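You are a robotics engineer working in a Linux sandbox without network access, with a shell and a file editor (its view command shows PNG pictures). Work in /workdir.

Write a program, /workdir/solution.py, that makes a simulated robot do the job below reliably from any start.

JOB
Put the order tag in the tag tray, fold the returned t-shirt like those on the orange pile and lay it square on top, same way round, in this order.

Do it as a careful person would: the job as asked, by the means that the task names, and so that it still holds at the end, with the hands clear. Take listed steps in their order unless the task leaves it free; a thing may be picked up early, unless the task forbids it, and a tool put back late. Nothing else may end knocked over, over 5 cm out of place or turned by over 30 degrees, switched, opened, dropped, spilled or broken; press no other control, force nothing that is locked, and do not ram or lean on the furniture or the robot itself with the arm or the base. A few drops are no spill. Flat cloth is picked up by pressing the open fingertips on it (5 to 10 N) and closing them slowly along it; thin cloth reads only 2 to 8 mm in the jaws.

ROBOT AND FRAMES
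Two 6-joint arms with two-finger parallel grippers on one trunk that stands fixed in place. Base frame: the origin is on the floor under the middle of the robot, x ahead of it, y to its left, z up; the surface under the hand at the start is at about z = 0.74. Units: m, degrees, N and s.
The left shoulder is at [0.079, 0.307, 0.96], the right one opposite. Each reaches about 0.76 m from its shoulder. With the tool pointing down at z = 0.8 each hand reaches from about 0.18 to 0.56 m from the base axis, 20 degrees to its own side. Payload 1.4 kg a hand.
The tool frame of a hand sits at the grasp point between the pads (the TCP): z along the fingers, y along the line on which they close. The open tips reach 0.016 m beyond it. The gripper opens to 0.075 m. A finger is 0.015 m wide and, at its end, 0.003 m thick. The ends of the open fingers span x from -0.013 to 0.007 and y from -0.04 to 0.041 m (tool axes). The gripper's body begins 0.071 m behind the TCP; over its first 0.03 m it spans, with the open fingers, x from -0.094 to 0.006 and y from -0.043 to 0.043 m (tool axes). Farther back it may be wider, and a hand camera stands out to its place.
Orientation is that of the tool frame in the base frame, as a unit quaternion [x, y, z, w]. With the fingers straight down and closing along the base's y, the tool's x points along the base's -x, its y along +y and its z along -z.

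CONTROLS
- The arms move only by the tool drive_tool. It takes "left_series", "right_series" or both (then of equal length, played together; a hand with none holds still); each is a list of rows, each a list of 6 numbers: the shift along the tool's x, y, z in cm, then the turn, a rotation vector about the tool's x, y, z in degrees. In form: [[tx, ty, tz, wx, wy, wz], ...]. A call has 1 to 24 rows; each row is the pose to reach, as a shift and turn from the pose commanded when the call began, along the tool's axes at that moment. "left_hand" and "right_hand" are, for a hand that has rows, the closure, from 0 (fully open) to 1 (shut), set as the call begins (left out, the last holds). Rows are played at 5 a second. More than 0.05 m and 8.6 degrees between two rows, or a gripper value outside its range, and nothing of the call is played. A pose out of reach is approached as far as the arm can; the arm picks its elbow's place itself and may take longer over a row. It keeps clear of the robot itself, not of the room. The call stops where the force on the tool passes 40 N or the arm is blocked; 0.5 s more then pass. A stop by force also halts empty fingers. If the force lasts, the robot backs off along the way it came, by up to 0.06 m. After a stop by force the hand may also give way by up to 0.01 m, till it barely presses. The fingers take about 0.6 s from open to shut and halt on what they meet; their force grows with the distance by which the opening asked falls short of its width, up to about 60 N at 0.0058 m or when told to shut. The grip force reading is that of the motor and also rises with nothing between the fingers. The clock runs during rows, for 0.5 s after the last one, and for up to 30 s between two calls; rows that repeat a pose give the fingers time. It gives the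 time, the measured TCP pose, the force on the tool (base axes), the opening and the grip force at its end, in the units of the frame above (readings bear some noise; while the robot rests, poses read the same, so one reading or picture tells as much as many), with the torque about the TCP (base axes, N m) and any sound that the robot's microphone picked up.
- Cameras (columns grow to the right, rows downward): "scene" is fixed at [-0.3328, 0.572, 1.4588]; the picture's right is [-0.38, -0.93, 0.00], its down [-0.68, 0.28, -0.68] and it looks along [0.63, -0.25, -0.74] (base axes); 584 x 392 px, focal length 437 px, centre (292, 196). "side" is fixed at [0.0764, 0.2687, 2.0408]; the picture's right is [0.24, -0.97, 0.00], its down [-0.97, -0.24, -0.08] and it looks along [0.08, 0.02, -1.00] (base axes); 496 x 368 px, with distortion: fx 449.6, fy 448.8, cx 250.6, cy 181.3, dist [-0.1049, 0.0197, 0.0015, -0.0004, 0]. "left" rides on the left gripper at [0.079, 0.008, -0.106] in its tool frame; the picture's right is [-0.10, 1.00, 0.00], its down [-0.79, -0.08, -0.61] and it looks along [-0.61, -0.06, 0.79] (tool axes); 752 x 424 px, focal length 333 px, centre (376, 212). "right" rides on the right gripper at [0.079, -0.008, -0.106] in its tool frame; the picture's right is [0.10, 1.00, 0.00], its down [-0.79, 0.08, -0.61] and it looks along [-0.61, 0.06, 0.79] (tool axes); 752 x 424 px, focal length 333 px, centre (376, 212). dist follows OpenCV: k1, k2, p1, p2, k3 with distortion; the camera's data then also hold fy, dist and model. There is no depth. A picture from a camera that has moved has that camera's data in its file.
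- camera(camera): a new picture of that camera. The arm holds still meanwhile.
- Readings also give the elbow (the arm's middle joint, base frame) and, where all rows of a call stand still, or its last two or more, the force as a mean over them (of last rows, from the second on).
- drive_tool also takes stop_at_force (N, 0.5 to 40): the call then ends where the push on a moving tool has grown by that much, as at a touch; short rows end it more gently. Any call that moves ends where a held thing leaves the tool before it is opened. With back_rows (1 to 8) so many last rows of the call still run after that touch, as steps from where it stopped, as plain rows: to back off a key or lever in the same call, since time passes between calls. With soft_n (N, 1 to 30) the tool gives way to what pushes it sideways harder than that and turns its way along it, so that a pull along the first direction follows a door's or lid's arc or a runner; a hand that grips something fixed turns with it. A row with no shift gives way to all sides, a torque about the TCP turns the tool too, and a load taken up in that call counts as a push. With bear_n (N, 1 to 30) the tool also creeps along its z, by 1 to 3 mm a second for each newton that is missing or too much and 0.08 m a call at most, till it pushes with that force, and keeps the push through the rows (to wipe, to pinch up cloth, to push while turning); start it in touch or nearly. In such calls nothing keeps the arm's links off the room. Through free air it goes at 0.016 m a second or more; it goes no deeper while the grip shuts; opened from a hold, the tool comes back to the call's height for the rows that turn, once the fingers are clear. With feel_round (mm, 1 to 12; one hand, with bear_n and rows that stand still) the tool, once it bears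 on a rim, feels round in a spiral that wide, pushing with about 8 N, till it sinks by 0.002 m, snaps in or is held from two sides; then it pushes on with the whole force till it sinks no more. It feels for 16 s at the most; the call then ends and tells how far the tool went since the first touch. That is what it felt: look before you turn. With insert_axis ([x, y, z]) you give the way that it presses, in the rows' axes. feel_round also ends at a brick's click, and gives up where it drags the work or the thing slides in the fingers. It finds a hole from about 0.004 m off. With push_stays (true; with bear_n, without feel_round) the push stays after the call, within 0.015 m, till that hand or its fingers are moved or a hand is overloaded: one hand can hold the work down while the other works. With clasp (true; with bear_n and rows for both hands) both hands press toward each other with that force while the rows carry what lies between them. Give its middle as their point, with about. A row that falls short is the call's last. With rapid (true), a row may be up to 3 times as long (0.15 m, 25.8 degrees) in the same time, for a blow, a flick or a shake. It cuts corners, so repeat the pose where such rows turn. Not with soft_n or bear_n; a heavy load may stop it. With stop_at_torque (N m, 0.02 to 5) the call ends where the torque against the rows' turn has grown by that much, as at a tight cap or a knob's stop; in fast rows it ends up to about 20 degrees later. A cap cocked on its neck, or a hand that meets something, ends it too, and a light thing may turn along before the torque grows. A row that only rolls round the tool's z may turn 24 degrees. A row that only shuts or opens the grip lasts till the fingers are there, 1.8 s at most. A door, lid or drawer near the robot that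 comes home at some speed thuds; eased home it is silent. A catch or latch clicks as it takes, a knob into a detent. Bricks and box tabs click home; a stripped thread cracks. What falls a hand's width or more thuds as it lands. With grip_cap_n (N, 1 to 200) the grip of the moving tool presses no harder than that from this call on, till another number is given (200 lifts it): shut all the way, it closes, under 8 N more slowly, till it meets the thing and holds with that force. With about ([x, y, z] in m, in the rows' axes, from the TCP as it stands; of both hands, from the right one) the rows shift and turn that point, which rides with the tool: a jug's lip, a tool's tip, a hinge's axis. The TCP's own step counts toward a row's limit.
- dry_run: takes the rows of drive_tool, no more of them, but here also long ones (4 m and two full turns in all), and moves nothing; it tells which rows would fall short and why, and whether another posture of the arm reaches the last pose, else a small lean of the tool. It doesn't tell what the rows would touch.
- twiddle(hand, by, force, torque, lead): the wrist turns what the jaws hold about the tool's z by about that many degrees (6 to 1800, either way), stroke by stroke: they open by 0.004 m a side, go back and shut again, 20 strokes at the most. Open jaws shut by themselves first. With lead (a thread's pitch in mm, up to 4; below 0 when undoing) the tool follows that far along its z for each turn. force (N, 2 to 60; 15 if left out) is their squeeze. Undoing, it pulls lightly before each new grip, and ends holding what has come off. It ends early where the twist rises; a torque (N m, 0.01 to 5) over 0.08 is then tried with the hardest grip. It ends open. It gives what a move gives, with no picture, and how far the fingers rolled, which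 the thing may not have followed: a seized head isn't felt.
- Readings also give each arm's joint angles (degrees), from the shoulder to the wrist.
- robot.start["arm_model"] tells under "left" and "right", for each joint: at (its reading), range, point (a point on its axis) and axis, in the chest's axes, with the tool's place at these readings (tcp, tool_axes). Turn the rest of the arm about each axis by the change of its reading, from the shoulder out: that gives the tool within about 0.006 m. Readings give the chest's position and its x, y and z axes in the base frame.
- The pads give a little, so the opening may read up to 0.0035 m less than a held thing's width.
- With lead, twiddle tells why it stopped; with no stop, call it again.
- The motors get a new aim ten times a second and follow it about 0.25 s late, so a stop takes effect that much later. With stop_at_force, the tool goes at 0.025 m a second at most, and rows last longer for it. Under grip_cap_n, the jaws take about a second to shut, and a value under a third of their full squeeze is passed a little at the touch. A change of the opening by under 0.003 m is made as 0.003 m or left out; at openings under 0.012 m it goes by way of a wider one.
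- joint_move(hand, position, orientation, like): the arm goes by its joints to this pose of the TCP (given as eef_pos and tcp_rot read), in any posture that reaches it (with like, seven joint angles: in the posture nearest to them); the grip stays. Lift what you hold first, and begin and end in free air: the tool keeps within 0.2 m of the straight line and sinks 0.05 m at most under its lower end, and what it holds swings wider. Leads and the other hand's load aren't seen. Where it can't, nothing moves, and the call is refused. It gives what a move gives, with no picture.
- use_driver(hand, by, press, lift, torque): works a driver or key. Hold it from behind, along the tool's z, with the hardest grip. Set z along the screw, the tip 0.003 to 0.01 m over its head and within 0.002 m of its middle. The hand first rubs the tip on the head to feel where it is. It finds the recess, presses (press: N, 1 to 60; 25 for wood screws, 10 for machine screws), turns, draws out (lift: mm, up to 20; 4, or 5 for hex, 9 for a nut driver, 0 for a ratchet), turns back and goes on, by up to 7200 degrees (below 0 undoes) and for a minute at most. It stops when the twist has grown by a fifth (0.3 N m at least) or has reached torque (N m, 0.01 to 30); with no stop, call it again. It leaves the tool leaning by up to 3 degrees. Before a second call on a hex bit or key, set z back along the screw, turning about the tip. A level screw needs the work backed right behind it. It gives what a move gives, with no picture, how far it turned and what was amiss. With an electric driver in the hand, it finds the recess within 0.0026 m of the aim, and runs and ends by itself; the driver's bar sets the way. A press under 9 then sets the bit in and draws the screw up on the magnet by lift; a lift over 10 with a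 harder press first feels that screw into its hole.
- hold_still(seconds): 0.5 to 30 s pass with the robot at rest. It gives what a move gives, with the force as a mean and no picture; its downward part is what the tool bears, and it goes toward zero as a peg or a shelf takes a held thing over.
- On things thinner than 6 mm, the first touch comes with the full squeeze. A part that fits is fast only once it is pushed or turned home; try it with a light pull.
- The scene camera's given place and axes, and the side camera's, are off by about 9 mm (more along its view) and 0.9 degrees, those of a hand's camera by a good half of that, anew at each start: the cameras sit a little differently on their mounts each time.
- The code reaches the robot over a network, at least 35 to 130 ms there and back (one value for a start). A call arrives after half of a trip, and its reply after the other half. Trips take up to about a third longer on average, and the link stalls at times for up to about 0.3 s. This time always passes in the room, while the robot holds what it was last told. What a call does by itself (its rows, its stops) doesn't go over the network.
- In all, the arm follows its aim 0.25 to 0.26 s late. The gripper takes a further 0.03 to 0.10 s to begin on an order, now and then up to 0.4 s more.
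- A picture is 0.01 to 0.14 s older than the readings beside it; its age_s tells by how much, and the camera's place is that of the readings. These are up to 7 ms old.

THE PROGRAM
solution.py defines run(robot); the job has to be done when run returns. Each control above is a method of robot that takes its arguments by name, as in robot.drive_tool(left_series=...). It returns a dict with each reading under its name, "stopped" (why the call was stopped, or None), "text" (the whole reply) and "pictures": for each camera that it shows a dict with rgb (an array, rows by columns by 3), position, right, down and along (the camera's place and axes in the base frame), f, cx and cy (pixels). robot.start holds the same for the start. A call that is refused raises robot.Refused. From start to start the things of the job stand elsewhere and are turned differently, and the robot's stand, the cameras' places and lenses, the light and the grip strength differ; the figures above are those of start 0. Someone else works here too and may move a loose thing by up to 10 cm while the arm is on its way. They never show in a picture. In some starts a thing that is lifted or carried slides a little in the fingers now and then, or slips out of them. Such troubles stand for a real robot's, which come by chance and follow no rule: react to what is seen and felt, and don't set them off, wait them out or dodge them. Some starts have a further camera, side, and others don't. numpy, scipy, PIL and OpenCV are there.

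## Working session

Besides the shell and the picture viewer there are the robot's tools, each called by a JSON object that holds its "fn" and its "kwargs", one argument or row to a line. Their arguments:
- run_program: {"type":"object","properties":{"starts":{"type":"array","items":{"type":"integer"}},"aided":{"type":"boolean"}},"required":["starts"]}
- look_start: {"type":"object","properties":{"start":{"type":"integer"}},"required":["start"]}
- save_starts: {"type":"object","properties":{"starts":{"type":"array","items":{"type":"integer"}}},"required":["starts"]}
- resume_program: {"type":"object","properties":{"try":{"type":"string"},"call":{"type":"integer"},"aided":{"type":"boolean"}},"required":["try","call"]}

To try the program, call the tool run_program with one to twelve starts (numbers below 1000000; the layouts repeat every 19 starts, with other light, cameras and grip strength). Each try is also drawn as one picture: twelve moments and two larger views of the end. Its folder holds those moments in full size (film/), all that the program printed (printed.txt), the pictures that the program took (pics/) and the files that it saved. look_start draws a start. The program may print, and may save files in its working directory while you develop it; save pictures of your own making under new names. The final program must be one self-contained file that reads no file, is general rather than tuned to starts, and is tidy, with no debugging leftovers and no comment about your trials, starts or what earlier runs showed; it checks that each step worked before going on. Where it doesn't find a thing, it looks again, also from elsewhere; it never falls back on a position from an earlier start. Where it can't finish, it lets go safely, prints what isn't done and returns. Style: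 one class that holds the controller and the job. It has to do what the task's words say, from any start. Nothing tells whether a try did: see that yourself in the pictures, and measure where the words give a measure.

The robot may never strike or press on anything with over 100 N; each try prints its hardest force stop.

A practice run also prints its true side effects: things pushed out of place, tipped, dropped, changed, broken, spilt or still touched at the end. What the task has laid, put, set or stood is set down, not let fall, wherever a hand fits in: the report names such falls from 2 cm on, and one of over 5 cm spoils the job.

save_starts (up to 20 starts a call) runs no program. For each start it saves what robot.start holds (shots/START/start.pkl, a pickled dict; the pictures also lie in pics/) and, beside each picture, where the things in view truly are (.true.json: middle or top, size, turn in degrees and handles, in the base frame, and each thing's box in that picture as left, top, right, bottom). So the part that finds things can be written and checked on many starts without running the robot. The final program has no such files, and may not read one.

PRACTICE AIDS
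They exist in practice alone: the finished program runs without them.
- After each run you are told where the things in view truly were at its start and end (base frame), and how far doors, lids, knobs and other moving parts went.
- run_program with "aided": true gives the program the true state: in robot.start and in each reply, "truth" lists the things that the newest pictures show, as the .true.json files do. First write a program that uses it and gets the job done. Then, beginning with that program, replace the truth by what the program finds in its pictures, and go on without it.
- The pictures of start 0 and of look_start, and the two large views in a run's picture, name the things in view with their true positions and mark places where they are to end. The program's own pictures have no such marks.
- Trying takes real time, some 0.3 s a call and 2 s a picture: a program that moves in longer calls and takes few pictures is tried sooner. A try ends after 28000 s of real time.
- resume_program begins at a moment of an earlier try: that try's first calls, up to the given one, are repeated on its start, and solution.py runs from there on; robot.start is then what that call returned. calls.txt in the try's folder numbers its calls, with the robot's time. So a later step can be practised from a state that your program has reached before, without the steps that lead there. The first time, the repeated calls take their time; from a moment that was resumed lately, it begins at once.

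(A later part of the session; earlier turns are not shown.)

View /workdir/tmp/m1.png

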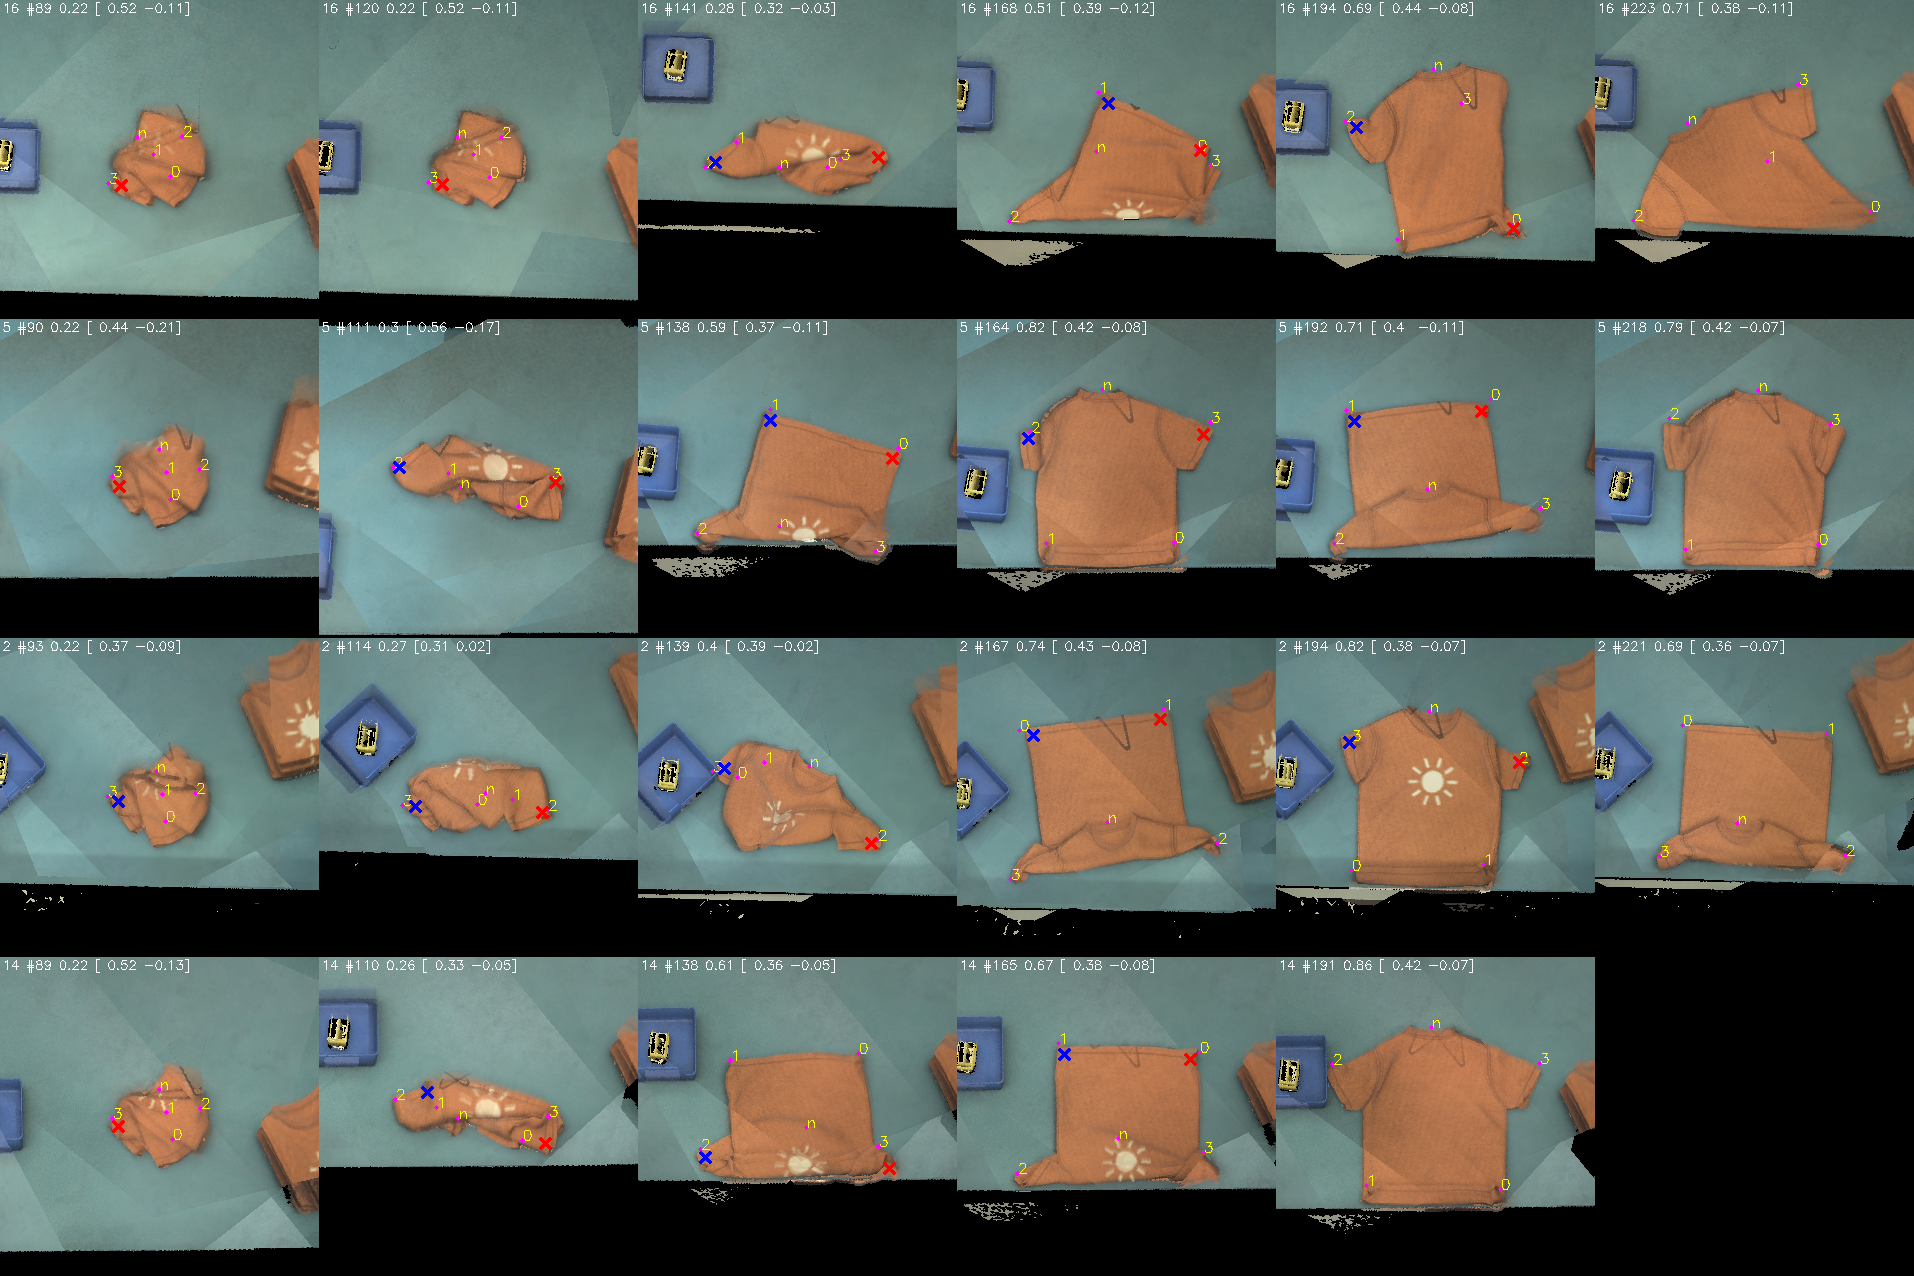

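View /workdir/tmp/m.png

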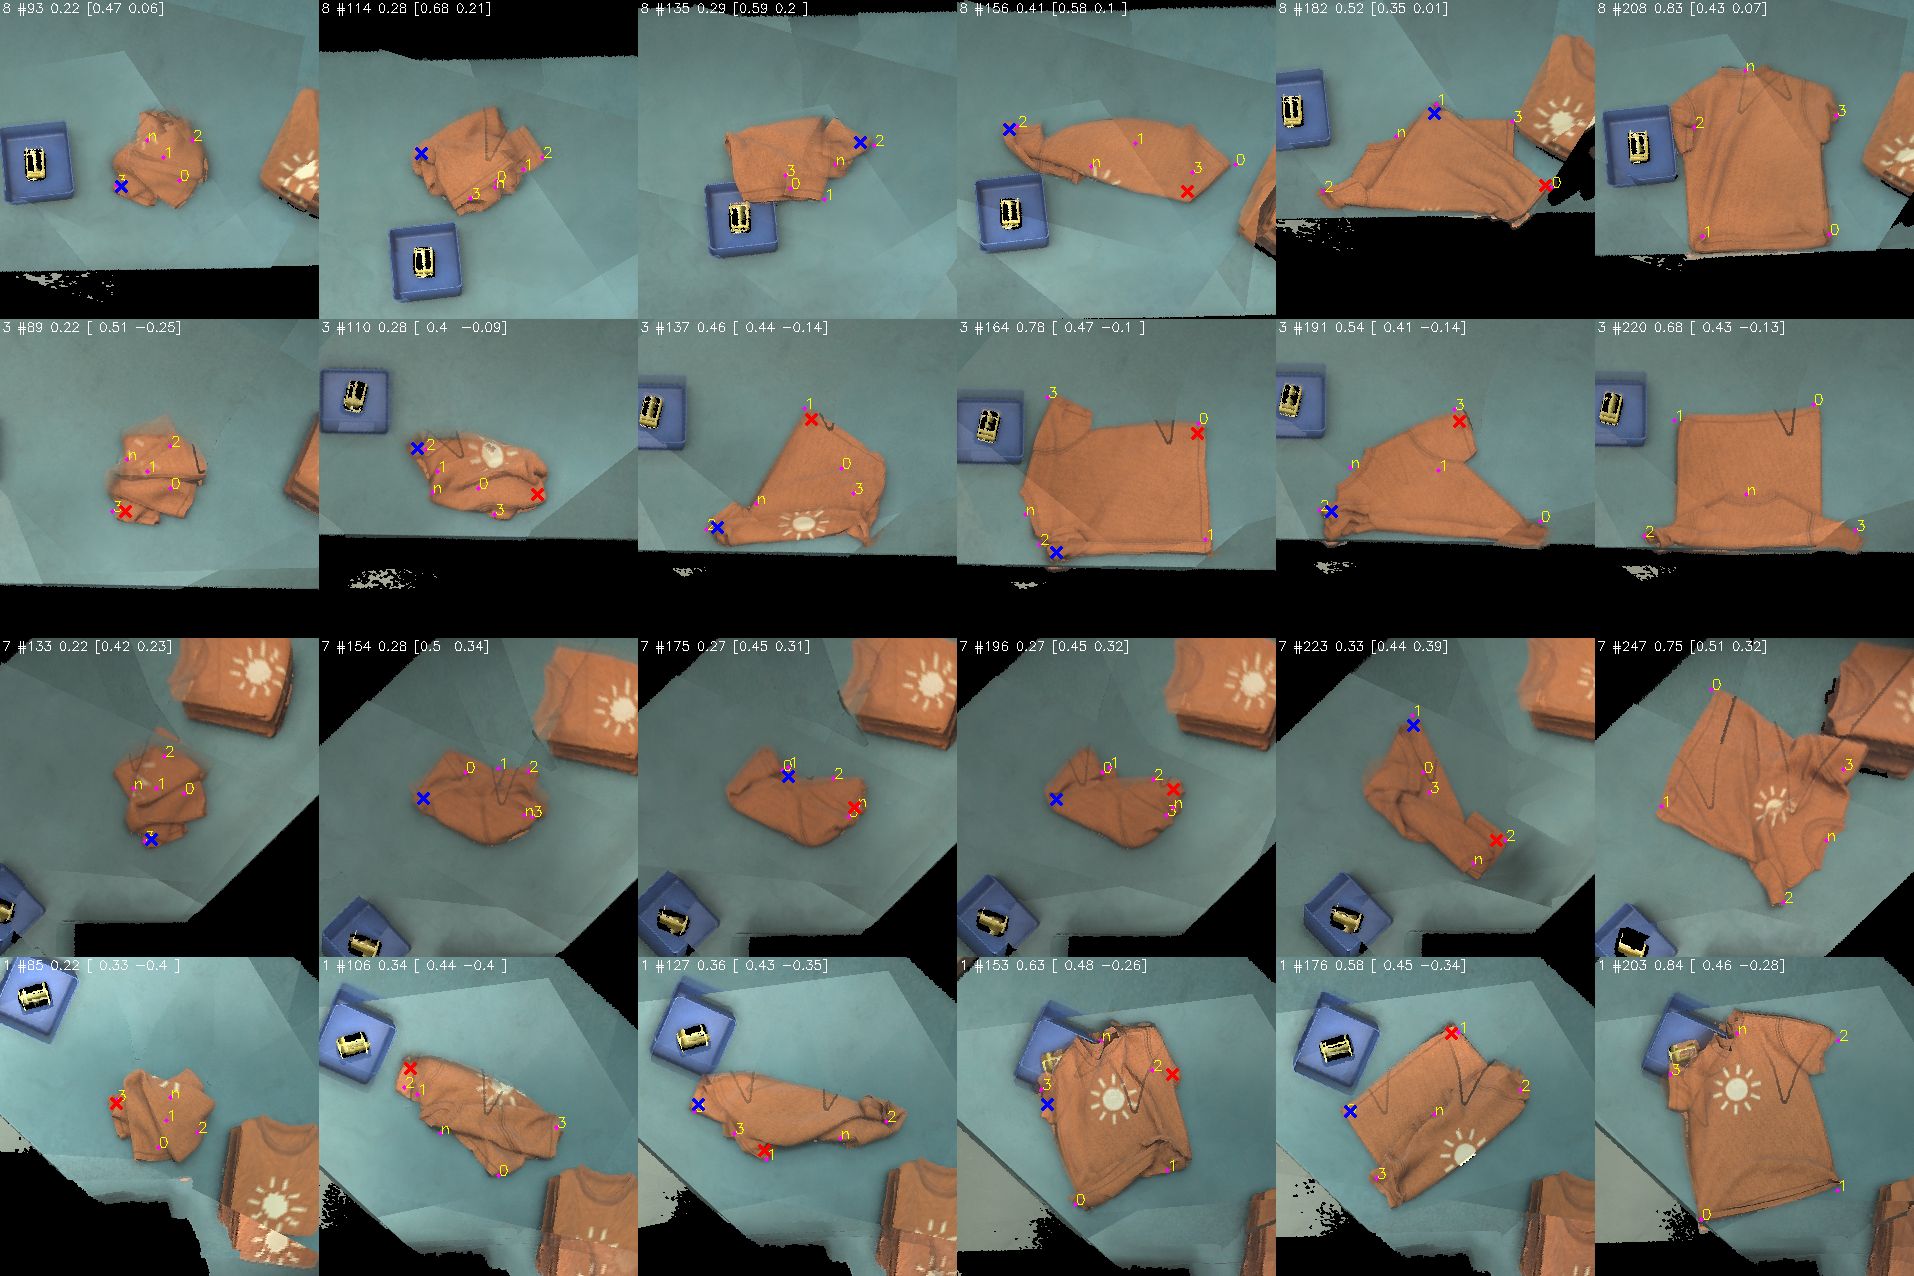

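```bash
cd /workdir; wc -l src/*; cat src/a_motion.py
```

```text
  336 src/a_motion.py
  296 src/b_seeing.py
  114 src/c_tag.py
  222 src/d_cloth.py
    6 src/x1.py
   28 src/x2.py
   42 src/z_dev.py
 1044 total
"""Put the order tag in its tray, then spread, fold and pile the returned t-shirt."""
import itertools

import cv2
import numpy as np
from scipy.spatial.transform import Rotation

# The robot: lengths in m, angles in degrees.
HANDS = ('left', 'right')
BASE = {'left': np.array([0.06, 0.3, 0.96]), 'right': np.array([0.06, -0.3, 0.96])}
TOOL_DOWN = np.diag([-1.0, 1.0, -1.0])
UP = np.array([0.0, 0.0, 1.0])
WRIST = np.array([-0.044, 0.0, -0.1663])
JOINT_LOW = np.array([-134.0, -84.0, 38.0, -84.0, -84.0, -113.0])
JOINT_HIGH = np.array([134.0, 114.0, 170.0, 84.0, 84.0, 113.0])
FINGER_TIP = 0.015
FULL_OPENING = 0.075
# Balls (x, y, z, radius in the tool frame) round the gripper's rail, camera and wrist.
TOOL_BALLS = np.array([[-0.044, 0.0, -0.105, 0.045], [-0.044, 0.065, -0.1, 0.032], [-0.044, -0.065, -0.1, 0.032],
                       [0.079, 0.0, -0.106, 0.027], [-0.044, 0.0, -0.166, 0.05]])
# Boxes are (x, y, turn, length, width, bottom, top).
MOUNTING_PLATE = (0.052, 0.0, 0.0, 0.225, 0.83, 0.84, 0.9)
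MAST = (-0.05, 0.0, 0.0, 0.22, 0.14, 0.0, 2.0)

# The things of the job: length, width, height.
TABLE_Z = 0.74
SIZES = {'tray': (0.15, 0.14, 0.035), 'tag': (0.062, 0.04, 0.018), 'pile': (0.212, 0.182, 0.058)}
CORNER_RADIUS = {'tray': 0.01, 'tag': 0.002, 'pile': 0.02}
PILE_SUN = (-0.052, 0.0)  # the print on the top shirt; the collar is towards x

CELL = 0.0025
PINCH_REACH = 0.63
HIGH_REACH = 0.7
HANG_HEIGHT = 0.53

# What a pixel shows.
OTHER, TABLE, TRAY, CLOTH, TAG, PRINT = range(6)
COLOUR = {'tray': TRAY, 'tag': TAG, 'pile': CLOTH}


class ShirtFolder:
    """Two-armed controller and the job that it does."""

    def __init__(self, robot):
        self.robot = robot
        self.reading = robot.start
        self.command = {hand: self.read_pose(hand) for hand in HANDS}
        self.holding = dict.fromkeys(HANDS, False)
        self.fixed_cameras = [name for name in robot.start['pictures'] if name not in HANDS]
        # Per camera: its turn and shift on the mount, then the offsets of its arm's joints.
        self.errors = {name: np.zeros(12) for name in (*HANDS, *self.fixed_cameras)}
        self.places = {}
        self.table = None

    # ------------------------------------------------------------------ geometry

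    @staticmethod
    def turn(axis, angle):
        """Rotation matrix about the x, y or z axis (0, 1 or 2)."""
        cos, sin = np.cos(np.radians(angle)), np.sin(np.radians(angle))
        i, j = (axis + 1) % 3, (axis + 2) % 3
        matrix = np.eye(3)
        matrix[i, i], matrix[i, j], matrix[j, i], matrix[j, j] = cos, -sin, sin, cos
        return matrix

    @staticmethod
    def direction(angle):
        return np.array([np.cos(np.radians(angle)), np.sin(np.radians(angle))])

    @staticmethod
    def bearing(vector):
        return np.degrees(np.arctan2(vector[1], vector[0]))

    @staticmethod
    def wrap(angle, period=360):
        return (angle + period / 2) % period - period / 2

    @staticmethod
    def point(xy, height):
        """The point at a height above the table."""
        return np.array([xy[0], xy[1], TABLE_Z + height])

    @staticmethod
    def between(first, second, share):
        """The pose a share of the way from one pose to another."""
        turn = Rotation.from_matrix(first[1].T @ second[1]).as_rotvec()
        return first[0] + share * (second[0] - first[0]), first[1] @ Rotation.from_rotvec(share * turn).as_matrix()

    @staticmethod
    def angle_between(first, second):
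        return np.degrees(np.arccos(np.clip((np.trace(first.T @ second) - 1) / 2, -1, 1)))

    def to_base(self, place, local):
        """Points of the frame at place (x, y, turn), in the base frame."""
        return np.asarray(local) @ self.turn(2, place[2])[:2, :2].T + np.asarray(place[:2])

    def to_local(self, place, points):
        return (np.asarray(points)[..., :2] - np.asarray(place[:2])) @ self.turn(2, place[2])[:2, :2]

    def outside(self, box, points):
        """How far points lie outside a box's footprint; negative within it."""
        excess = np.abs(self.to_local(box, points)) - np.array(box[3:5]) / 2
        return np.linalg.norm(np.maximum(excess, 0), axis=-1) + np.minimum(excess.max(axis=-1), 0)

    def box_of(self, thing):
        length, width, height = SIZES[thing]
        return (*self.places[thing], length, width, TABLE_Z, TABLE_Z + height)

    def obstacles(self):
        return [self.box_of(thing) for thing in ('tray', 'pile') if thing in self.places]

    # ---------------------------------------------------------------- kinematics

    def attitude(self, heading, tilt=0.0):
        """Fingers down, tilted towards a heading and closing level, across it."""
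        return self.turn(2, heading) @ self.turn(1, -tilt) @ TOOL_DOWN

    def azimuth(self, hand, position):
        return self.bearing(np.asarray(position[:2]) - BASE[hand][:2])

    @staticmethod
    def radius(hand, positions):
        return np.linalg.norm(np.asarray(positions)[..., :2] - BASE[hand][:2], axis=-1)

    def joints_for(self, hand, position, axes):
        """The six joint angles of a pose, or None beyond the arm's length."""
        wrist = position + axes @ WRIST - BASE[hand]
        swing = self.bearing(wrist)
        local = self.turn(2, -swing) @ axes @ TOOL_DOWN
        pitch = np.arctan2(local[0, 2], local[2, 2])
        out = np.hypot(wrist[0], wrist[1]) - 0.02 + 0.074 * np.sin(pitch)
        up = wrist[2] + 0.074 * np.cos(pitch)
        upper, fore = 0.264, np.hypot(0.245, 0.06)
        cosine = (out ** 2 + up ** 2 - upper ** 2 - fore ** 2) / (2 * upper * fore)
        if abs(cosine) > 1:
            return None
        bend = np.arccos(cosine)
        shoulder = np.arctan2(out, up) - np.arctan2(fore * np.sin(bend), upper + fore * cosine)
        elbow = bend + np.arctan2(0.06, 0.245)
        return np.array([swing, *np.degrees([shoulder, elbow, pitch + np.pi - shoulder - elbow,
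                                             -np.arcsin(np.clip(local[1, 2], -1, 1)),
                                             np.arctan2(local[1, 0], local[1, 1])])])

    def chain(self, hand, joints):
        """Elbow, end of the forearm and tool pose at these joint angles."""
        axes = self.turn(2, joints[0])
        shoulder = BASE[hand] + 0.02 * axes[:, 0]
        axes = axes @ self.turn(1, joints[1])
        elbow = shoulder + 0.264 * axes[:, 2]
        axes = axes @ self.turn(1, joints[2] - 90)
        forearm = elbow + axes @ [0.245, 0.0, 0.06]
        axes = axes @ self.turn(1, joints[3] - 90)
        wrist = forearm - 0.074 * axes[:, 2]
        axes = axes @ self.turn(0, joints[4]) @ self.turn(2, joints[5]) @ TOOL_DOWN
        return elbow, forearm, (wrist - axes @ WRIST, axes)

    def offset(self, hand, pose, sign):
        """A pose as read turned into the true one (sign 1), or back (sign -1)."""
        joints = self.joints_for(hand, *pose)
        return pose if joints is None else self.chain(hand, joints + sign * self.errors[hand][6:])[2]

    def read_pose(self, hand):
        return (np.array(self.reading[hand + '_eef_pos'], float),
                Rotation.from_quat(self.reading[hand + '_tcp_rot']).as_matrix())

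    def actual(self, hand):
        return self.offset(hand, self.read_pose(hand), 1)

    def aimed(self, hand):
        return self.offset(hand, self.command[hand], 1)

    def reaches(self, hand, position, axes):
        """Whether the arm can take a pose with its gripper's body clear of the room."""
        joints = self.joints_for(hand, position, axes)
        if joints is None or (joints < JOINT_LOW).any() or (joints > JOINT_HIGH).any():
            return False
        centres, radii = position + TOOL_BALLS[:, :3] @ axes.T, TOOL_BALLS[:, 3]
        if (centres[:, 2] - radii).min() < TABLE_Z + 0.008:
            return False
        for box in [MOUNTING_PLATE, MAST] + self.obstacles():
            rise = np.maximum(0, np.maximum(centres[:, 2] - box[6], box[5] - centres[:, 2]))
            if (rise < radii + 0.005).any() and (
                    np.hypot(np.maximum(self.outside(box, centres), 0), rise) < radii + 0.005).any():
                return False
        return True

    def lean(self, hand, position, axes):
        """The pose with these axes leaned in the arm's plane as little as it needs, or None."""
        position = np.asarray(position, float)
        plane = self.turn(2, self.azimuth(hand, position))
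        for angle in itertools.chain([0], *((step, -step) for step in range(2, 42, 2)), range(42, 126, 2)):
            leaned = plane @ self.turn(1, -angle) @ plane.T @ axes
            if self.reaches(hand, position, leaned):
                return position, leaned
        return None

    def stance(self, hand, position, roll=0.0, tilt=0.0):
        """The most upright pose at a position, rolled away from the arm's plane, or None."""
        return self.lean(hand, position,
                         self.attitude(self.azimuth(hand, position), tilt) @ self.turn(2, -roll))

    def level_stance(self, hand, position, headings, most_tilt=38):
        """The first pose with level fingertips, at one of the headings, that also has room above."""
        for heading in headings:
            for tilt in sorted(range(-38, most_tilt + 1, 2), key=abs):
                axes = self.attitude(heading, tilt)
                if all(self.reaches(hand, position + rise * UP, axes) for rise in (-0.004, 0.04)):
                    return position, axes
        return None

    def balls(self, hand, pose):
        elbow, forearm, _ = self.chain(hand, self.joints_for(hand, *pose))
        arm = [[*(elbow + share * (forearm - elbow)), 0.055] for share in (0, 0.33, 0.66)] + [[*forearm, 0.075]]
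        tool = np.c_[pose[0] + TOOL_BALLS[:, :3] @ pose[1].T, TOOL_BALLS[:, 3]]
        return np.vstack([arm, tool, [*(pose[0] - 0.03 * pose[1][:, 2]), 0.035]])

    def arms_gap(self, poses):
        """The room between the two arms at these poses."""
        left, right = (self.balls(hand, poses[hand]) for hand in HANDS)
        return (np.linalg.norm(left[:, None, :3] - right[:, :3], axis=2) - left[:, None, 3] - right[:, 3]).min()

    # -------------------------------------------------------------------- motion

    def call(self, control, **arguments):
        reply = getattr(self.robot, control)(**arguments)
        if 'left_eef_pos' in reply:
            self.reading = reply
        return reply

    def rows_through(self, ways, speed):
        """Poses, a fifth of a second apart, that lead the hands through their waypoints together."""
        now = {hand: self.aimed(hand) for hand in ways}
        rows = {hand: [now[hand]] for hand in ways}
        stride, swing = speed / 5, 8.2 * max(1.0, speed / 0.24)

        def steps(first, second, slack):
            return int(np.ceil(max(1e-6, *(max(np.linalg.norm(second[hand][0] - first[hand][0]) / (slack * stride),
                                               self.angle_between(first[hand][1], second[hand][1]) / swing)
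                                           for hand in ways))))

        for waypoints in zip(*ways.values()):
            if any(pose is None for pose in waypoints):
                raise RuntimeError('a place is out of reach')
            goal = dict(zip(ways, waypoints))
            count = steps(now, goal, 1.0)
            for step in range(1, count + 1):
                last = {hand: rows[hand][-1] for hand in ways}
                poses = {hand: self.between(now[hand], goal[hand], step / count) for hand in ways}
                if step < count:
                    poses = {hand: self.lean(hand, *pose) or pose for hand, pose in poses.items()}
                parts = steps(last, poses, 1.001)
                for hand in ways:
                    rows[hand] += [self.between(last[hand], poses[hand], (part + 1) / parts) for part in range(parts)]
            now = goal
        return {hand: poses[1:] for hand, poses in rows.items()}

    def move(self, ways, speed=0.235, opening=None, **options):
        """Lead hands through waypoints; whether they got to the end."""
        rows = self.rows_through(ways, speed)
        if speed > 0.24:
            options['rapid'] = True
        for start in range(0, len(next(iter(rows.values()))), 24):
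            arguments = dict(options)
            for hand, poses in rows.items():
                position, axes = self.command[hand]
                poses = [self.offset(hand, pose, -1) for pose in poses[start:start + 24]]
                arguments[hand + '_series'] = [
                    [*(100 * axes.T @ (spot - position)).tolist(),
                     *Rotation.from_matrix(axes.T @ turned).as_rotvec(degrees=True).tolist()] for spot, turned in poses]
                if opening is not None:
                    arguments[hand + '_hand'] = 1 - opening / FULL_OPENING
                self.command[hand] = poses[-1]
            stopped = self.call('drive_tool', **arguments)['stopped']
            if not all([self.keep_track(hand, stopped, options) for hand in rows]):
                return False
        return True

    def keep_track(self, hand, stopped, options):
        """Square the remembered command with the readings; False if the call fell short."""
        command, read = self.command[hand], self.read_pose(hand)
        if 'bear_n' in options and not stopped:
            way = command[1][:, 2]
            self.command[hand] = command[0] + way * (way @ (read[0] - command[0]) + 0.005), command[1]
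        elif stopped or np.linalg.norm(command[0] - read[0]) > 0.035 or self.angle_between(command[1], read[1]) > 10:
            self.command[hand] = read
            return False
        elif not self.holding[hand] and read[0][2] > TABLE_Z + 0.05:
            self.command[hand] = self.between(command, read, 0.2)
        return True

    def set_jaws(self, hands, opening, **options):
        return self.move({hand: [self.aimed(hand)] for hand in hands}, opening=opening, **options)

    def way_over(self, hand, goal, height):
        """Waypoints to a pose: up to a height, round the shoulder and down."""
        start = self.aimed(hand)
        ends = [self.lean(hand, np.array([*pose[0][:2], max(pose[0][2], TABLE_Z + height)]), pose[1]) or pose
                for pose in (start, goal)]
        first, last = (self.joints_for(hand, *pose) for pose in ends)
        way = [ends[0]]
        for share in (0.25, 0.5, 0.75) if first is not None and last is not None else ():
            position, axes = self.chain(hand, first + share * (last - first))[2]
            position[2] = max(position[2], TABLE_Z + height)
            way.append(self.lean(hand, position, axes) or (position, axes))
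        return [pose for pose, before in zip(way + [ends[1], goal], [start] + way + [ends[1]])
                if pose is goal or np.linalg.norm(pose[0] - before[0]) > 0.002
                or self.angle_between(pose[1], before[1]) > 1]

    def travel(self, hand, goal, height=0.13, opening=None, speed=0.4):
        """Take an empty hand to a pose, moving the other one aside if it is in the way."""
        if goal is None:
            raise RuntimeError('a place is out of reach')
        other = self.other(hand)
        for _ in range(2):
            way = self.way_over(hand, goal, height)
            if not self.holding[other] and min(
                    self.arms_gap({hand: pose, other: self.aimed(other)}) for pose in way) < 0.04:
                self.move({other: self.way_over(other, self.rest_pose(other), 0.2)}, speed)
            if self.move({hand: way}, speed, opening):
                return
        raise RuntimeError('an arm is held up on its way')

    @staticmethod
    def other(hand):
        return HANDS[hand == 'left']

    def raised(self, hand, azimuth, radius, height, roll=0.0, tilt=0.0):
        """A pose in the air, given round the shoulder."""
        return self.stance(hand, self.point(BASE[hand][:2] + radius * self.direction(azimuth), height), roll, tilt)

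    def rest_pose(self, hand):
        return self.raised(hand, 45 if hand == 'left' else -45, 0.24, 0.3)

    def rest(self, hands=HANDS):
        for hand in hands:
            self.travel(hand, self.rest_pose(hand), 0.2)
```

```bash
cd /workdir; cat src/d_cloth.py; cat src/z_dev.py; cat src/x2.py; cat mk.sh
```

```text
    # -------------------------------------------------------- seeing the t-shirt

    def room(self, points):
        """How far points are from the table's edge, the tray and the pile."""
        return np.minimum.reduce([-self.outside(self.table, points)]
                                 + [self.outside(box, points) for box in self.obstacles()])

    def chart(self, views, height=0.005):
        """The t-shirt from above: cells that some picture shows as cloth and none as table."""
        grid = self.grid((-0.1, -0.9), (1.0, 0.8), CELL)
        seen = []
        for view in views:
            labels = view['labels'].copy()
            for thing in ('tray', 'pile'):
                corners = self.solid(thing, self.places[thing])
                corners[:, :2] += 0.12 * (corners[:, :2] - self.places[thing][:2])
                pixels = self.pixels_of(view, corners)
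                if np.abs(pixels).max() < 5000:
                    hidden = cv2.fillConvexPoly(np.zeros_like(labels), cv2.convexHull(pixels.astype(np.int32)), 1)
                    labels[(hidden > 0) & (labels != TABLE)] = OTHER
            seen.append(self.sample(view, labels, grid, height))
        seen = np.array(seen)
        cloth = ((seen == CLOTH) | (seen == PRINT)).any(axis=0) & ~(seen == TABLE).any(axis=0)
        cloth = self.morph(cloth & (self.outside(self.table, grid) < 0.002), cv2.MORPH_OPEN, 3)
        outlines = self.outlines(self.morph(cloth, cv2.MORPH_CLOSE, 5))
        if not outlines or max(map(cv2.contourArea, outlines)) * CELL ** 2 < 0.003:
            return None
        outline = max(outlines, key=cv2.contourArea)
        mask = cv2.fillPoly(np.zeros(cloth.shape, np.uint8), [outline], 1) > 0
        printed = self.morph(mask, cv2.MORPH_ERODE, 3) & ((seen == PRINT).sum(axis=0) > 0.5 * (seen == CLOTH).sum(axis=0))
        return {'grid': grid, 'mask': mask, 'points': grid[mask], 'print': grid[printed], 'views': views,
                'outline': grid[outline[:, 1], outline[:, 0]], 'middle': grid[mask].mean(axis=0),
                'area': mask.sum() * CELL ** 2}

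    def watch(self, middle, hands=HANDS):
        """Look at the t-shirt, thought to lie round a place, from several sides."""
        for attempt in range(3):
            views = []
            for hand in hands:
                if self.radius(hand, middle) < 0.75 or attempt:
                    for swing, distance in ((-12, 0.36), (12, 0.2)) if hand == 'left' else ((12, 0.36), (-12, 0.2)):
                        views.append(self.peek(hand, self.lookout(hand, middle, swing * (1 + 2 * attempt), distance)))
                self.rest([hand])
            shirt = self.chart(views + [self.shoot(camera) for camera in self.fixed_cameras])
            if shirt and (attempt or np.linalg.norm(shirt['middle'] - middle) < 0.2):
                return shirt
            middle = shirt['middle'] if shirt else middle
        raise RuntimeError('the t-shirt is not to be seen')

    def tips(self, shirt):
        """The corners of the outline, sharpest first: where each is, the way into the cloth and its sharpness."""
        outline, found = shirt['outline'], []
        near = np.linalg.norm(outline[:, None] - shirt['points'][::2], axis=2) < 0.04
        cover = near.sum(axis=1) * 2 * CELL ** 2 / (np.pi * 0.04 ** 2)
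        for index in np.argsort(cover):
            if cover[index] < 0.4 and all(np.linalg.norm(outline[index] - tip['at']) > 0.06 for tip in found):
                inward = shirt['points'][::2][near[index]].mean(axis=0) - outline[index]
                found.append({'at': outline[index], 'inward': inward / np.linalg.norm(inward), 'cover': cover[index]})
        return found

    # ------------------------------------------------------------ handling cloth

    def pinch_margin(self, hand, points):
        """Roughly how far within a hand's reach for a pinch the points lie."""
        radius = self.radius(hand, points)
        return np.minimum.reduce([PINCH_REACH - radius, radius - 0.18, self.outside(MOUNTING_PLATE, points) - 0.075,
                                  self.room(points) - 0.01])

    def pinch_stance(self, hand, spot, heading=None, height=0.0):
        """A pose with the fingertips on the cloth at a spot, as near to a heading (or its opposite) as can be."""
        azimuth = self.azimuth(hand, spot)
        wish = azimuth if heading is None else azimuth + self.wrap(heading - azimuth, 180)
        headings = sorted(azimuth + np.arange(-100, 101, 10), key=lambda option: abs(option - wish))
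        for most_tilt in (24, 40):
            pose = self.level_stance(hand, self.point(spot, height + 0.013), [wish, *headings], most_tilt)
            if pose is not None:
                return self.point(spot, height) - FINGER_TIP * pose[1][:, 2], pose[1]
        return None

    def pinch(self, poses, opening=0.04):
        """Press the open fingertips on the cloth and close them; whether every hand got some."""
        for hand, (position, axes) in poses.items():
            self.travel(hand, self.lean(hand, position + 0.05 * UP, axes), 0.1, opening)
        self.move({hand: [(position + 0.012 * UP, axes)] for hand, (position, axes) in poses.items()}, 0.12)
        self.move({hand: [self.correct(hand, (position + 0.002 * UP, axes))]
                   for hand, (position, axes) in poses.items()}, 0.1)
        self.holding.update(dict.fromkeys(poses, True))
        self.move({hand: [self.aimed(hand)] * 3 for hand in poses}, bear_n=6)
        self.set_jaws(poses, 0.0, bear_n=6, grip_cap_n=60)
        return all(self.has_cloth(hand) for hand in poses)

    def has_cloth(self, hand):
        return self.grip_width(hand) > 0.0008

    def let_go(self, hands, opening=0.04):
        """Open the fingers and draw them up out of the cloth."""
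        self.set_jaws(hands, opening)
        self.holding.update(dict.fromkeys(hands, False))
        self.move({hand: [self.lean(hand, self.aimed(hand)[0] + 0.07 * UP, self.aimed(hand)[1])] for hand in hands})

    def pair(self, middle, facing, width, height):
        """Poses of both hands side by side, on a line across the direction that they face."""
        poses = {}
        for hand, side in zip(HANDS, (0.5, -0.5)):
            spot = np.asarray(middle) + side * width * self.direction(facing + 90)
            roll = np.clip(0.7 * self.wrap(facing - self.azimuth(hand, spot)), -50, 50)
            poses[hand] = self.stance(hand, self.point(spot, height), roll)
        return poses

    def move_pair(self, steps, **options):
        poses = [self.pair(*step) for step in steps]
        return self.move({hand: [pose[hand] for pose in poses] for hand in HANDS}, **options)

    def hands_apart(self, pose_of):
        return np.linalg.norm(pose_of('left')[0] - pose_of('right')[0])

    def lift_and_stretch(self, centre):
        """Raise both pinches over the cloth and part them till it is taut; the taut width, or None if it slipped."""
        left, right = (self.aimed(hand)[0][:2] for hand in HANDS)
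        middle, facing, width = (left + right) / 2, self.wrap(self.bearing(left - right) - 90), max(
            0.22, np.linalg.norm(left - right) - 0.02)
        high = np.array([0.46, np.clip(centre[1], -0.1, 0.1)])
        steps = [(middle, facing, width, 0.08), ((middle + centre) / 2, 0.8 * facing, width, 0.22),
                 ((centre + high) / 2, 0.45 * facing, width, 0.38), (high, 0.0, width, HANG_HEIGHT)]
        steps = [step for step in steps if all(self.pair(*step).values())]
        if not self.move_pair(steps):
            return None
        while width < 0.58:
            width += 0.035
            if not self.move_pair([(high, 0.0, width, HANG_HEIGHT)]):
                return None
            if width - self.hands_apart(self.actual) > 0.015:
                break
        return self.hands_apart(self.actual) - 0.012, high

    def plan_lay(self, width, depth, spread):
        """Where the hands end, and which way they face, to lay cloth of this size in front of them."""
        ends = self.grid((0.1, -0.5), (0.6, 0.5), 0.015).reshape(-1, 2)
        best = (-np.inf, None)
        for facing in np.arange(-60.0, 61.0, 7.5):
            def at(ahead, across):
                return ends + self.to_base((0, 0, facing), (ahead, across))
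            room = np.minimum.reduce([self.room(at(share * depth, side * (half + 0.02)))
                                      for share, half in zip(np.linspace(0, 1, 6), np.linspace(width, spread, 6) / 2)
                                      for side in np.linspace(-1, 1, 7)])
            reach = np.minimum.reduce([margin for hand, side in zip(HANDS, (0.5, -0.5)) for margin in (
                self.pinch_margin(hand, at(0, side * width)) + 0.02,
                HIGH_REACH - self.radius(hand, at(depth, side * width)))])
            far = np.minimum(*(self.pinch_margin(hand, at(depth - 0.03, side * 0.27))
                               for hand, side in zip(HANDS, (0.5, -0.5))))
            score = np.minimum(room, 0.03) + 3 * np.minimum(reach, 0.0) + 0.5 * np.minimum(far, 0.04) - 1e-4 * abs(facing)
            if score.max() > best[0]:
                best = score.max(), (ends[score.argmax()], facing)
        return best[1]

    def lay_out(self, width, high, depth, spread):
        """Shake the hanging cloth and lay it out by drawing it back over the table; the middle of where it lies."""
        end, facing = self.plan_lay(width, depth, spread)
        ahead = self.direction(facing)
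        run = max([run for run in np.arange(0.1, depth + 0.11, 0.02)
                   if all(self.pair(end + (run + 0.01) * ahead, facing, width, depth + 0.02).values())], default=0.1)
        steps = [(high, 0.0, width, HANG_HEIGHT - dip) for dip in (0, 0.09, 0, 0.09, 0, 0)]
        if self.move_pair(steps, speed=0.6):
            steps = [(end + run * ahead, facing, width, max(depth + 0.06, HANG_HEIGHT - 0.05)),
                     *((end + run * share * ahead, facing, width, 0.025 + depth * share ** 0.9)
                       for share in np.linspace(1, 0, 7))]
            self.move_pair([step for step in steps if all(self.pair(*step).values())])
        self.let_go(HANDS)
        return end + depth / 2 * ahead

    def spread(self, poses, shirt, depth, spread):
        if not self.pinch(poses):
            self.let_go(HANDS)
            return shirt['middle']
        taut = self.lift_and_stretch(shirt['middle'])
        if taut is None:
            self.let_go(HANDS)
            return shirt['middle']
        self.say('taut', taut[0])
        return self.lay_out(*taut, depth, spread)

    def pair_grasp(self, first, second):
        """Poses for the two hands to pinch two spots at once, or None."""
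        options = []
        for spots in ((first, second), (second, first)):
            across = self.bearing(spots[0] - spots[1])
            if abs(self.wrap(across - 90)) > 115:
                continue
            for heading in (None, 0.0, across - 90, across):
                poses = {hand: self.pinch_stance(hand, spot, heading) for hand, spot in zip(HANDS, spots)}
                if all(poses.values()):
                    gap = self.arms_gap(poses)
                    options.append((min(gap, 0.06) - 3e-4 * abs(self.wrap(across - 90)), gap, poses))
        options = [option for option in options if option[1] > 0.02]
        return max(options, key=lambda option: option[0])[2] if options else None

    def plan_line(self, hand):
        """Both ends of a line on which one hand can lay the hanging t-shirt for two hands to take its ends."""
        middles = self.grid((0.15, -0.5), (0.65, 0.5), 0.02).reshape(-1, 2)
        best = (-np.inf, None)
        for angle in np.arange(20.0, 161.0, 10.0):
            half = 0.23 * self.direction(angle)
            ends = {'left': middles + half, 'right': middles - half}
            room = np.minimum.reduce([self.room(middles + share * half) for share in np.linspace(-1, 1, 9)]) - 0.06
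            reach = np.minimum.reduce([*(self.pinch_margin(name, ends[name]) - 0.03 for name in HANDS),
                                       HIGH_REACH - 0.02 - self.radius(hand, ends[self.other(hand)])])
            score = np.minimum(room, 0.03) + 2 * np.minimum(reach, 0.02) - 1e-4 * abs(angle - 90) - 0.02 * np.abs(middles[:, 1])
            if score.max() > best[0]:
                best = score.max(), (ends[self.other(hand)][score.argmax()], ends[hand][score.argmax()])
        return best[1]

    def hang_and_lay(self, hand, pose, shirt):
        """Lift the t-shirt by one spot, so that it falls out of its folds, and lay it in a line."""
        start, end = self.plan_line(hand)
        if self.pinch({hand: pose}):
            spot = pose[0][:2]
            way = [(spot, 0.07), ((spot + shirt['middle']) / 2, 0.25), (shirt['middle'], 0.45), (start, 0.56),
                   *((end + share * (start - end), 0.025 + 0.47 * share ** 0.9) for share in np.linspace(1, 0, 7))]
            self.move({hand: [pose for pose in (self.stance(hand, self.point(*step)) for step in way) if pose]})
        self.let_go([hand])
        return (start + end) / 2


import pickle, time, traceback
class Dev(ShirtFolder):
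    def __init__(s, robot):
        super().__init__(robot); s.n=0; s.f=open('trace.txt','w'); s.lf=open('log.pkl','wb'); s.truth={}; s.keep(robot.start); s.t0=time.time()
        s.dump('start',None,{k:v for k,v in robot.start.items() if k!='pictures'},list(robot.start['pictures']))
    def keep(s,r):
        for t in r.get('truth') or []:
            if t['name'].startswith('folded') and t['centre'][2]<0.785: continue
            s.truth[t['name']]=t
    def dump(s,*a): pickle.dump((s.n,)+a,s.lf); s.lf.flush()
    def say(s,*a): print(f"[{s.n}] t={s.reading['time_s']:.0f}/{time.time()-s.t0:.0f}",*[np.round(x,3) if isinstance(x,(np.ndarray,float)) else x for x in a],file=s.f,flush=True)
    def call(s,control,**k):
        r=super().call(control,**k); s.n+=1; s.keep(r)
        d={a:b for a,b in r.items() if a not in('pictures','text')}
        if control=='camera':
            p=dict(r['pictures'][k['camera']]); p['rgb']=cv2.imencode('.jpg',p['rgb'][:,:,::-1],[1,96,cv2.IMWRITE_JPEG_SAMPLING_FACTOR,cv2.IMWRITE_JPEG_SAMPLING_FACTOR_444])[1]; d['pictures']={k['camera']:p}
        s.dump(control,k,d,dict(s.command))
        if r.get('stopped'): s.say('STOP',r['stopped'])
        return r
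    def keep_track(s,hand,stopped,options):
        c=s.command[hand]; ok=super().keep_track(hand,stopped,options)
        if not ok: s.say('SHORT',hand,'cmd',c[0],'read',s.read_pose(hand)[0],s.angle_between(c[1],s.read_pose(hand)[1]),s.reading[hand+'_wrist_force'])
        return ok
    def data(s,tag,d): s.dump('data',tag,d,None)
    def watch(s,*a,**k):
        sh=super().watch(*a,**k); s.record(sh); return sh
    def record(s,sh,**k):
        t=s.truth.get('returned t-shirt',{}); s.data('shirt',dict(outline=sh['outline'],print=sh['print'],truth=t,views=[v['n'] for v in sh['views']],**k)); s.say('shirt area',sh['area'],'open',t.get('lies_open'))
    def shoot(s,c):
        v=super().shoot(c); v['n']=s.n; return v
    def pinch(s,poses,*a,**k):
        ok=super().pinch(poses,*a,**k); s.data('pinch',{h:p[0]+0.015*p[1][:,2] for h,p in poses.items()})
        for h,p in poses.items(): s.say('pinch',h,p[0][:2],'miss',np.round((s.actual(h)[0]-p[0])*1000),'tilt',round(np.degrees(np.arccos(-p[1][2,2]))),'w',s.grip_width(h),'F',s.reading[h+'_wrist_force'])
        return ok
    def state(s,tag): s.dump('state',tag,{k:v for k,v in s.__dict__.items() if k in('errors','places','table','truth','holding')},None)
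def run(robot):
    s=Dev(robot)
    try: main(s)
    except Exception: s.say(traceback.format_exc())
    s.state('end'); s.say('end')
def named(s,sh):
    t=s.truth['returned t-shirt']; C=np.array(t['own_corners'])[:,:2]; T=s.tips(sh); out={}
    for k,c in enumerate(C):
        d=[np.linalg.norm(x['at']+0.02*x['inward']-c) for x in T]
        if d and min(d)<0.06: out[k]=T[int(np.argmin(d))]
    return out,T
def spot(t): return t['at']+0.022*t['inward']
def main(s):
    V=s.survey(); s.state('survey'); s.say('survey')
    s.put_tag_in_tray(); s.state('tag'); s.say('tag done')
    mid=s.chart(V)['middle']; last=None
    for it in range(5):
        sh=s.watch(mid); N,T=named(s,sh); s.say('tips',list(N),len(T))
        if s.truth['returned t-shirt']['lies_open']>0.85: break
        opts=[(k,N[k[0]],N[k[1]]) for k in((0,1),(2,3),(0,2),(1,3),(0,3),(1,2)) if k[0] in N and k[1] in N and k!=last]
        opts+=sorted([(None,a,b) for a,b in itertools.combinations(T,2)],key=lambda o:-np.linalg.norm(o[1]['at']-o[2]['at']))[:4]
        for k,a,b in opts if it else []:
            P=np.linalg.norm(a['at']-b['at'])>0.15 and s.pair_grasp(spot(a),spot(b))
            if P:
                s.say('spread',k); last=k
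                mid=s.spread(P,sh,*{(0,1):(0.44,0.42),(2,3):(0.38,0.32)}.get(k,(0.36,0.36))); break
            s.say('no grasp',k)
        else:
            for t in sorted(T,key=lambda t:-np.linalg.norm(t['at']-sh['middle'])):
                h=s.nearer_hand(t['at']); P=s.pinch_stance(h,spot(t))
                if P: break
            s.say('line',h); last=None; mid=s.hang_and_lay(h,P,sh)
    else: s.watch(mid)
#!/bin/bash
cd /workdir; cat src/[a-h]_*.py src/z_dev.py "$@" > solution.py; python -m py_compile solution.py
```

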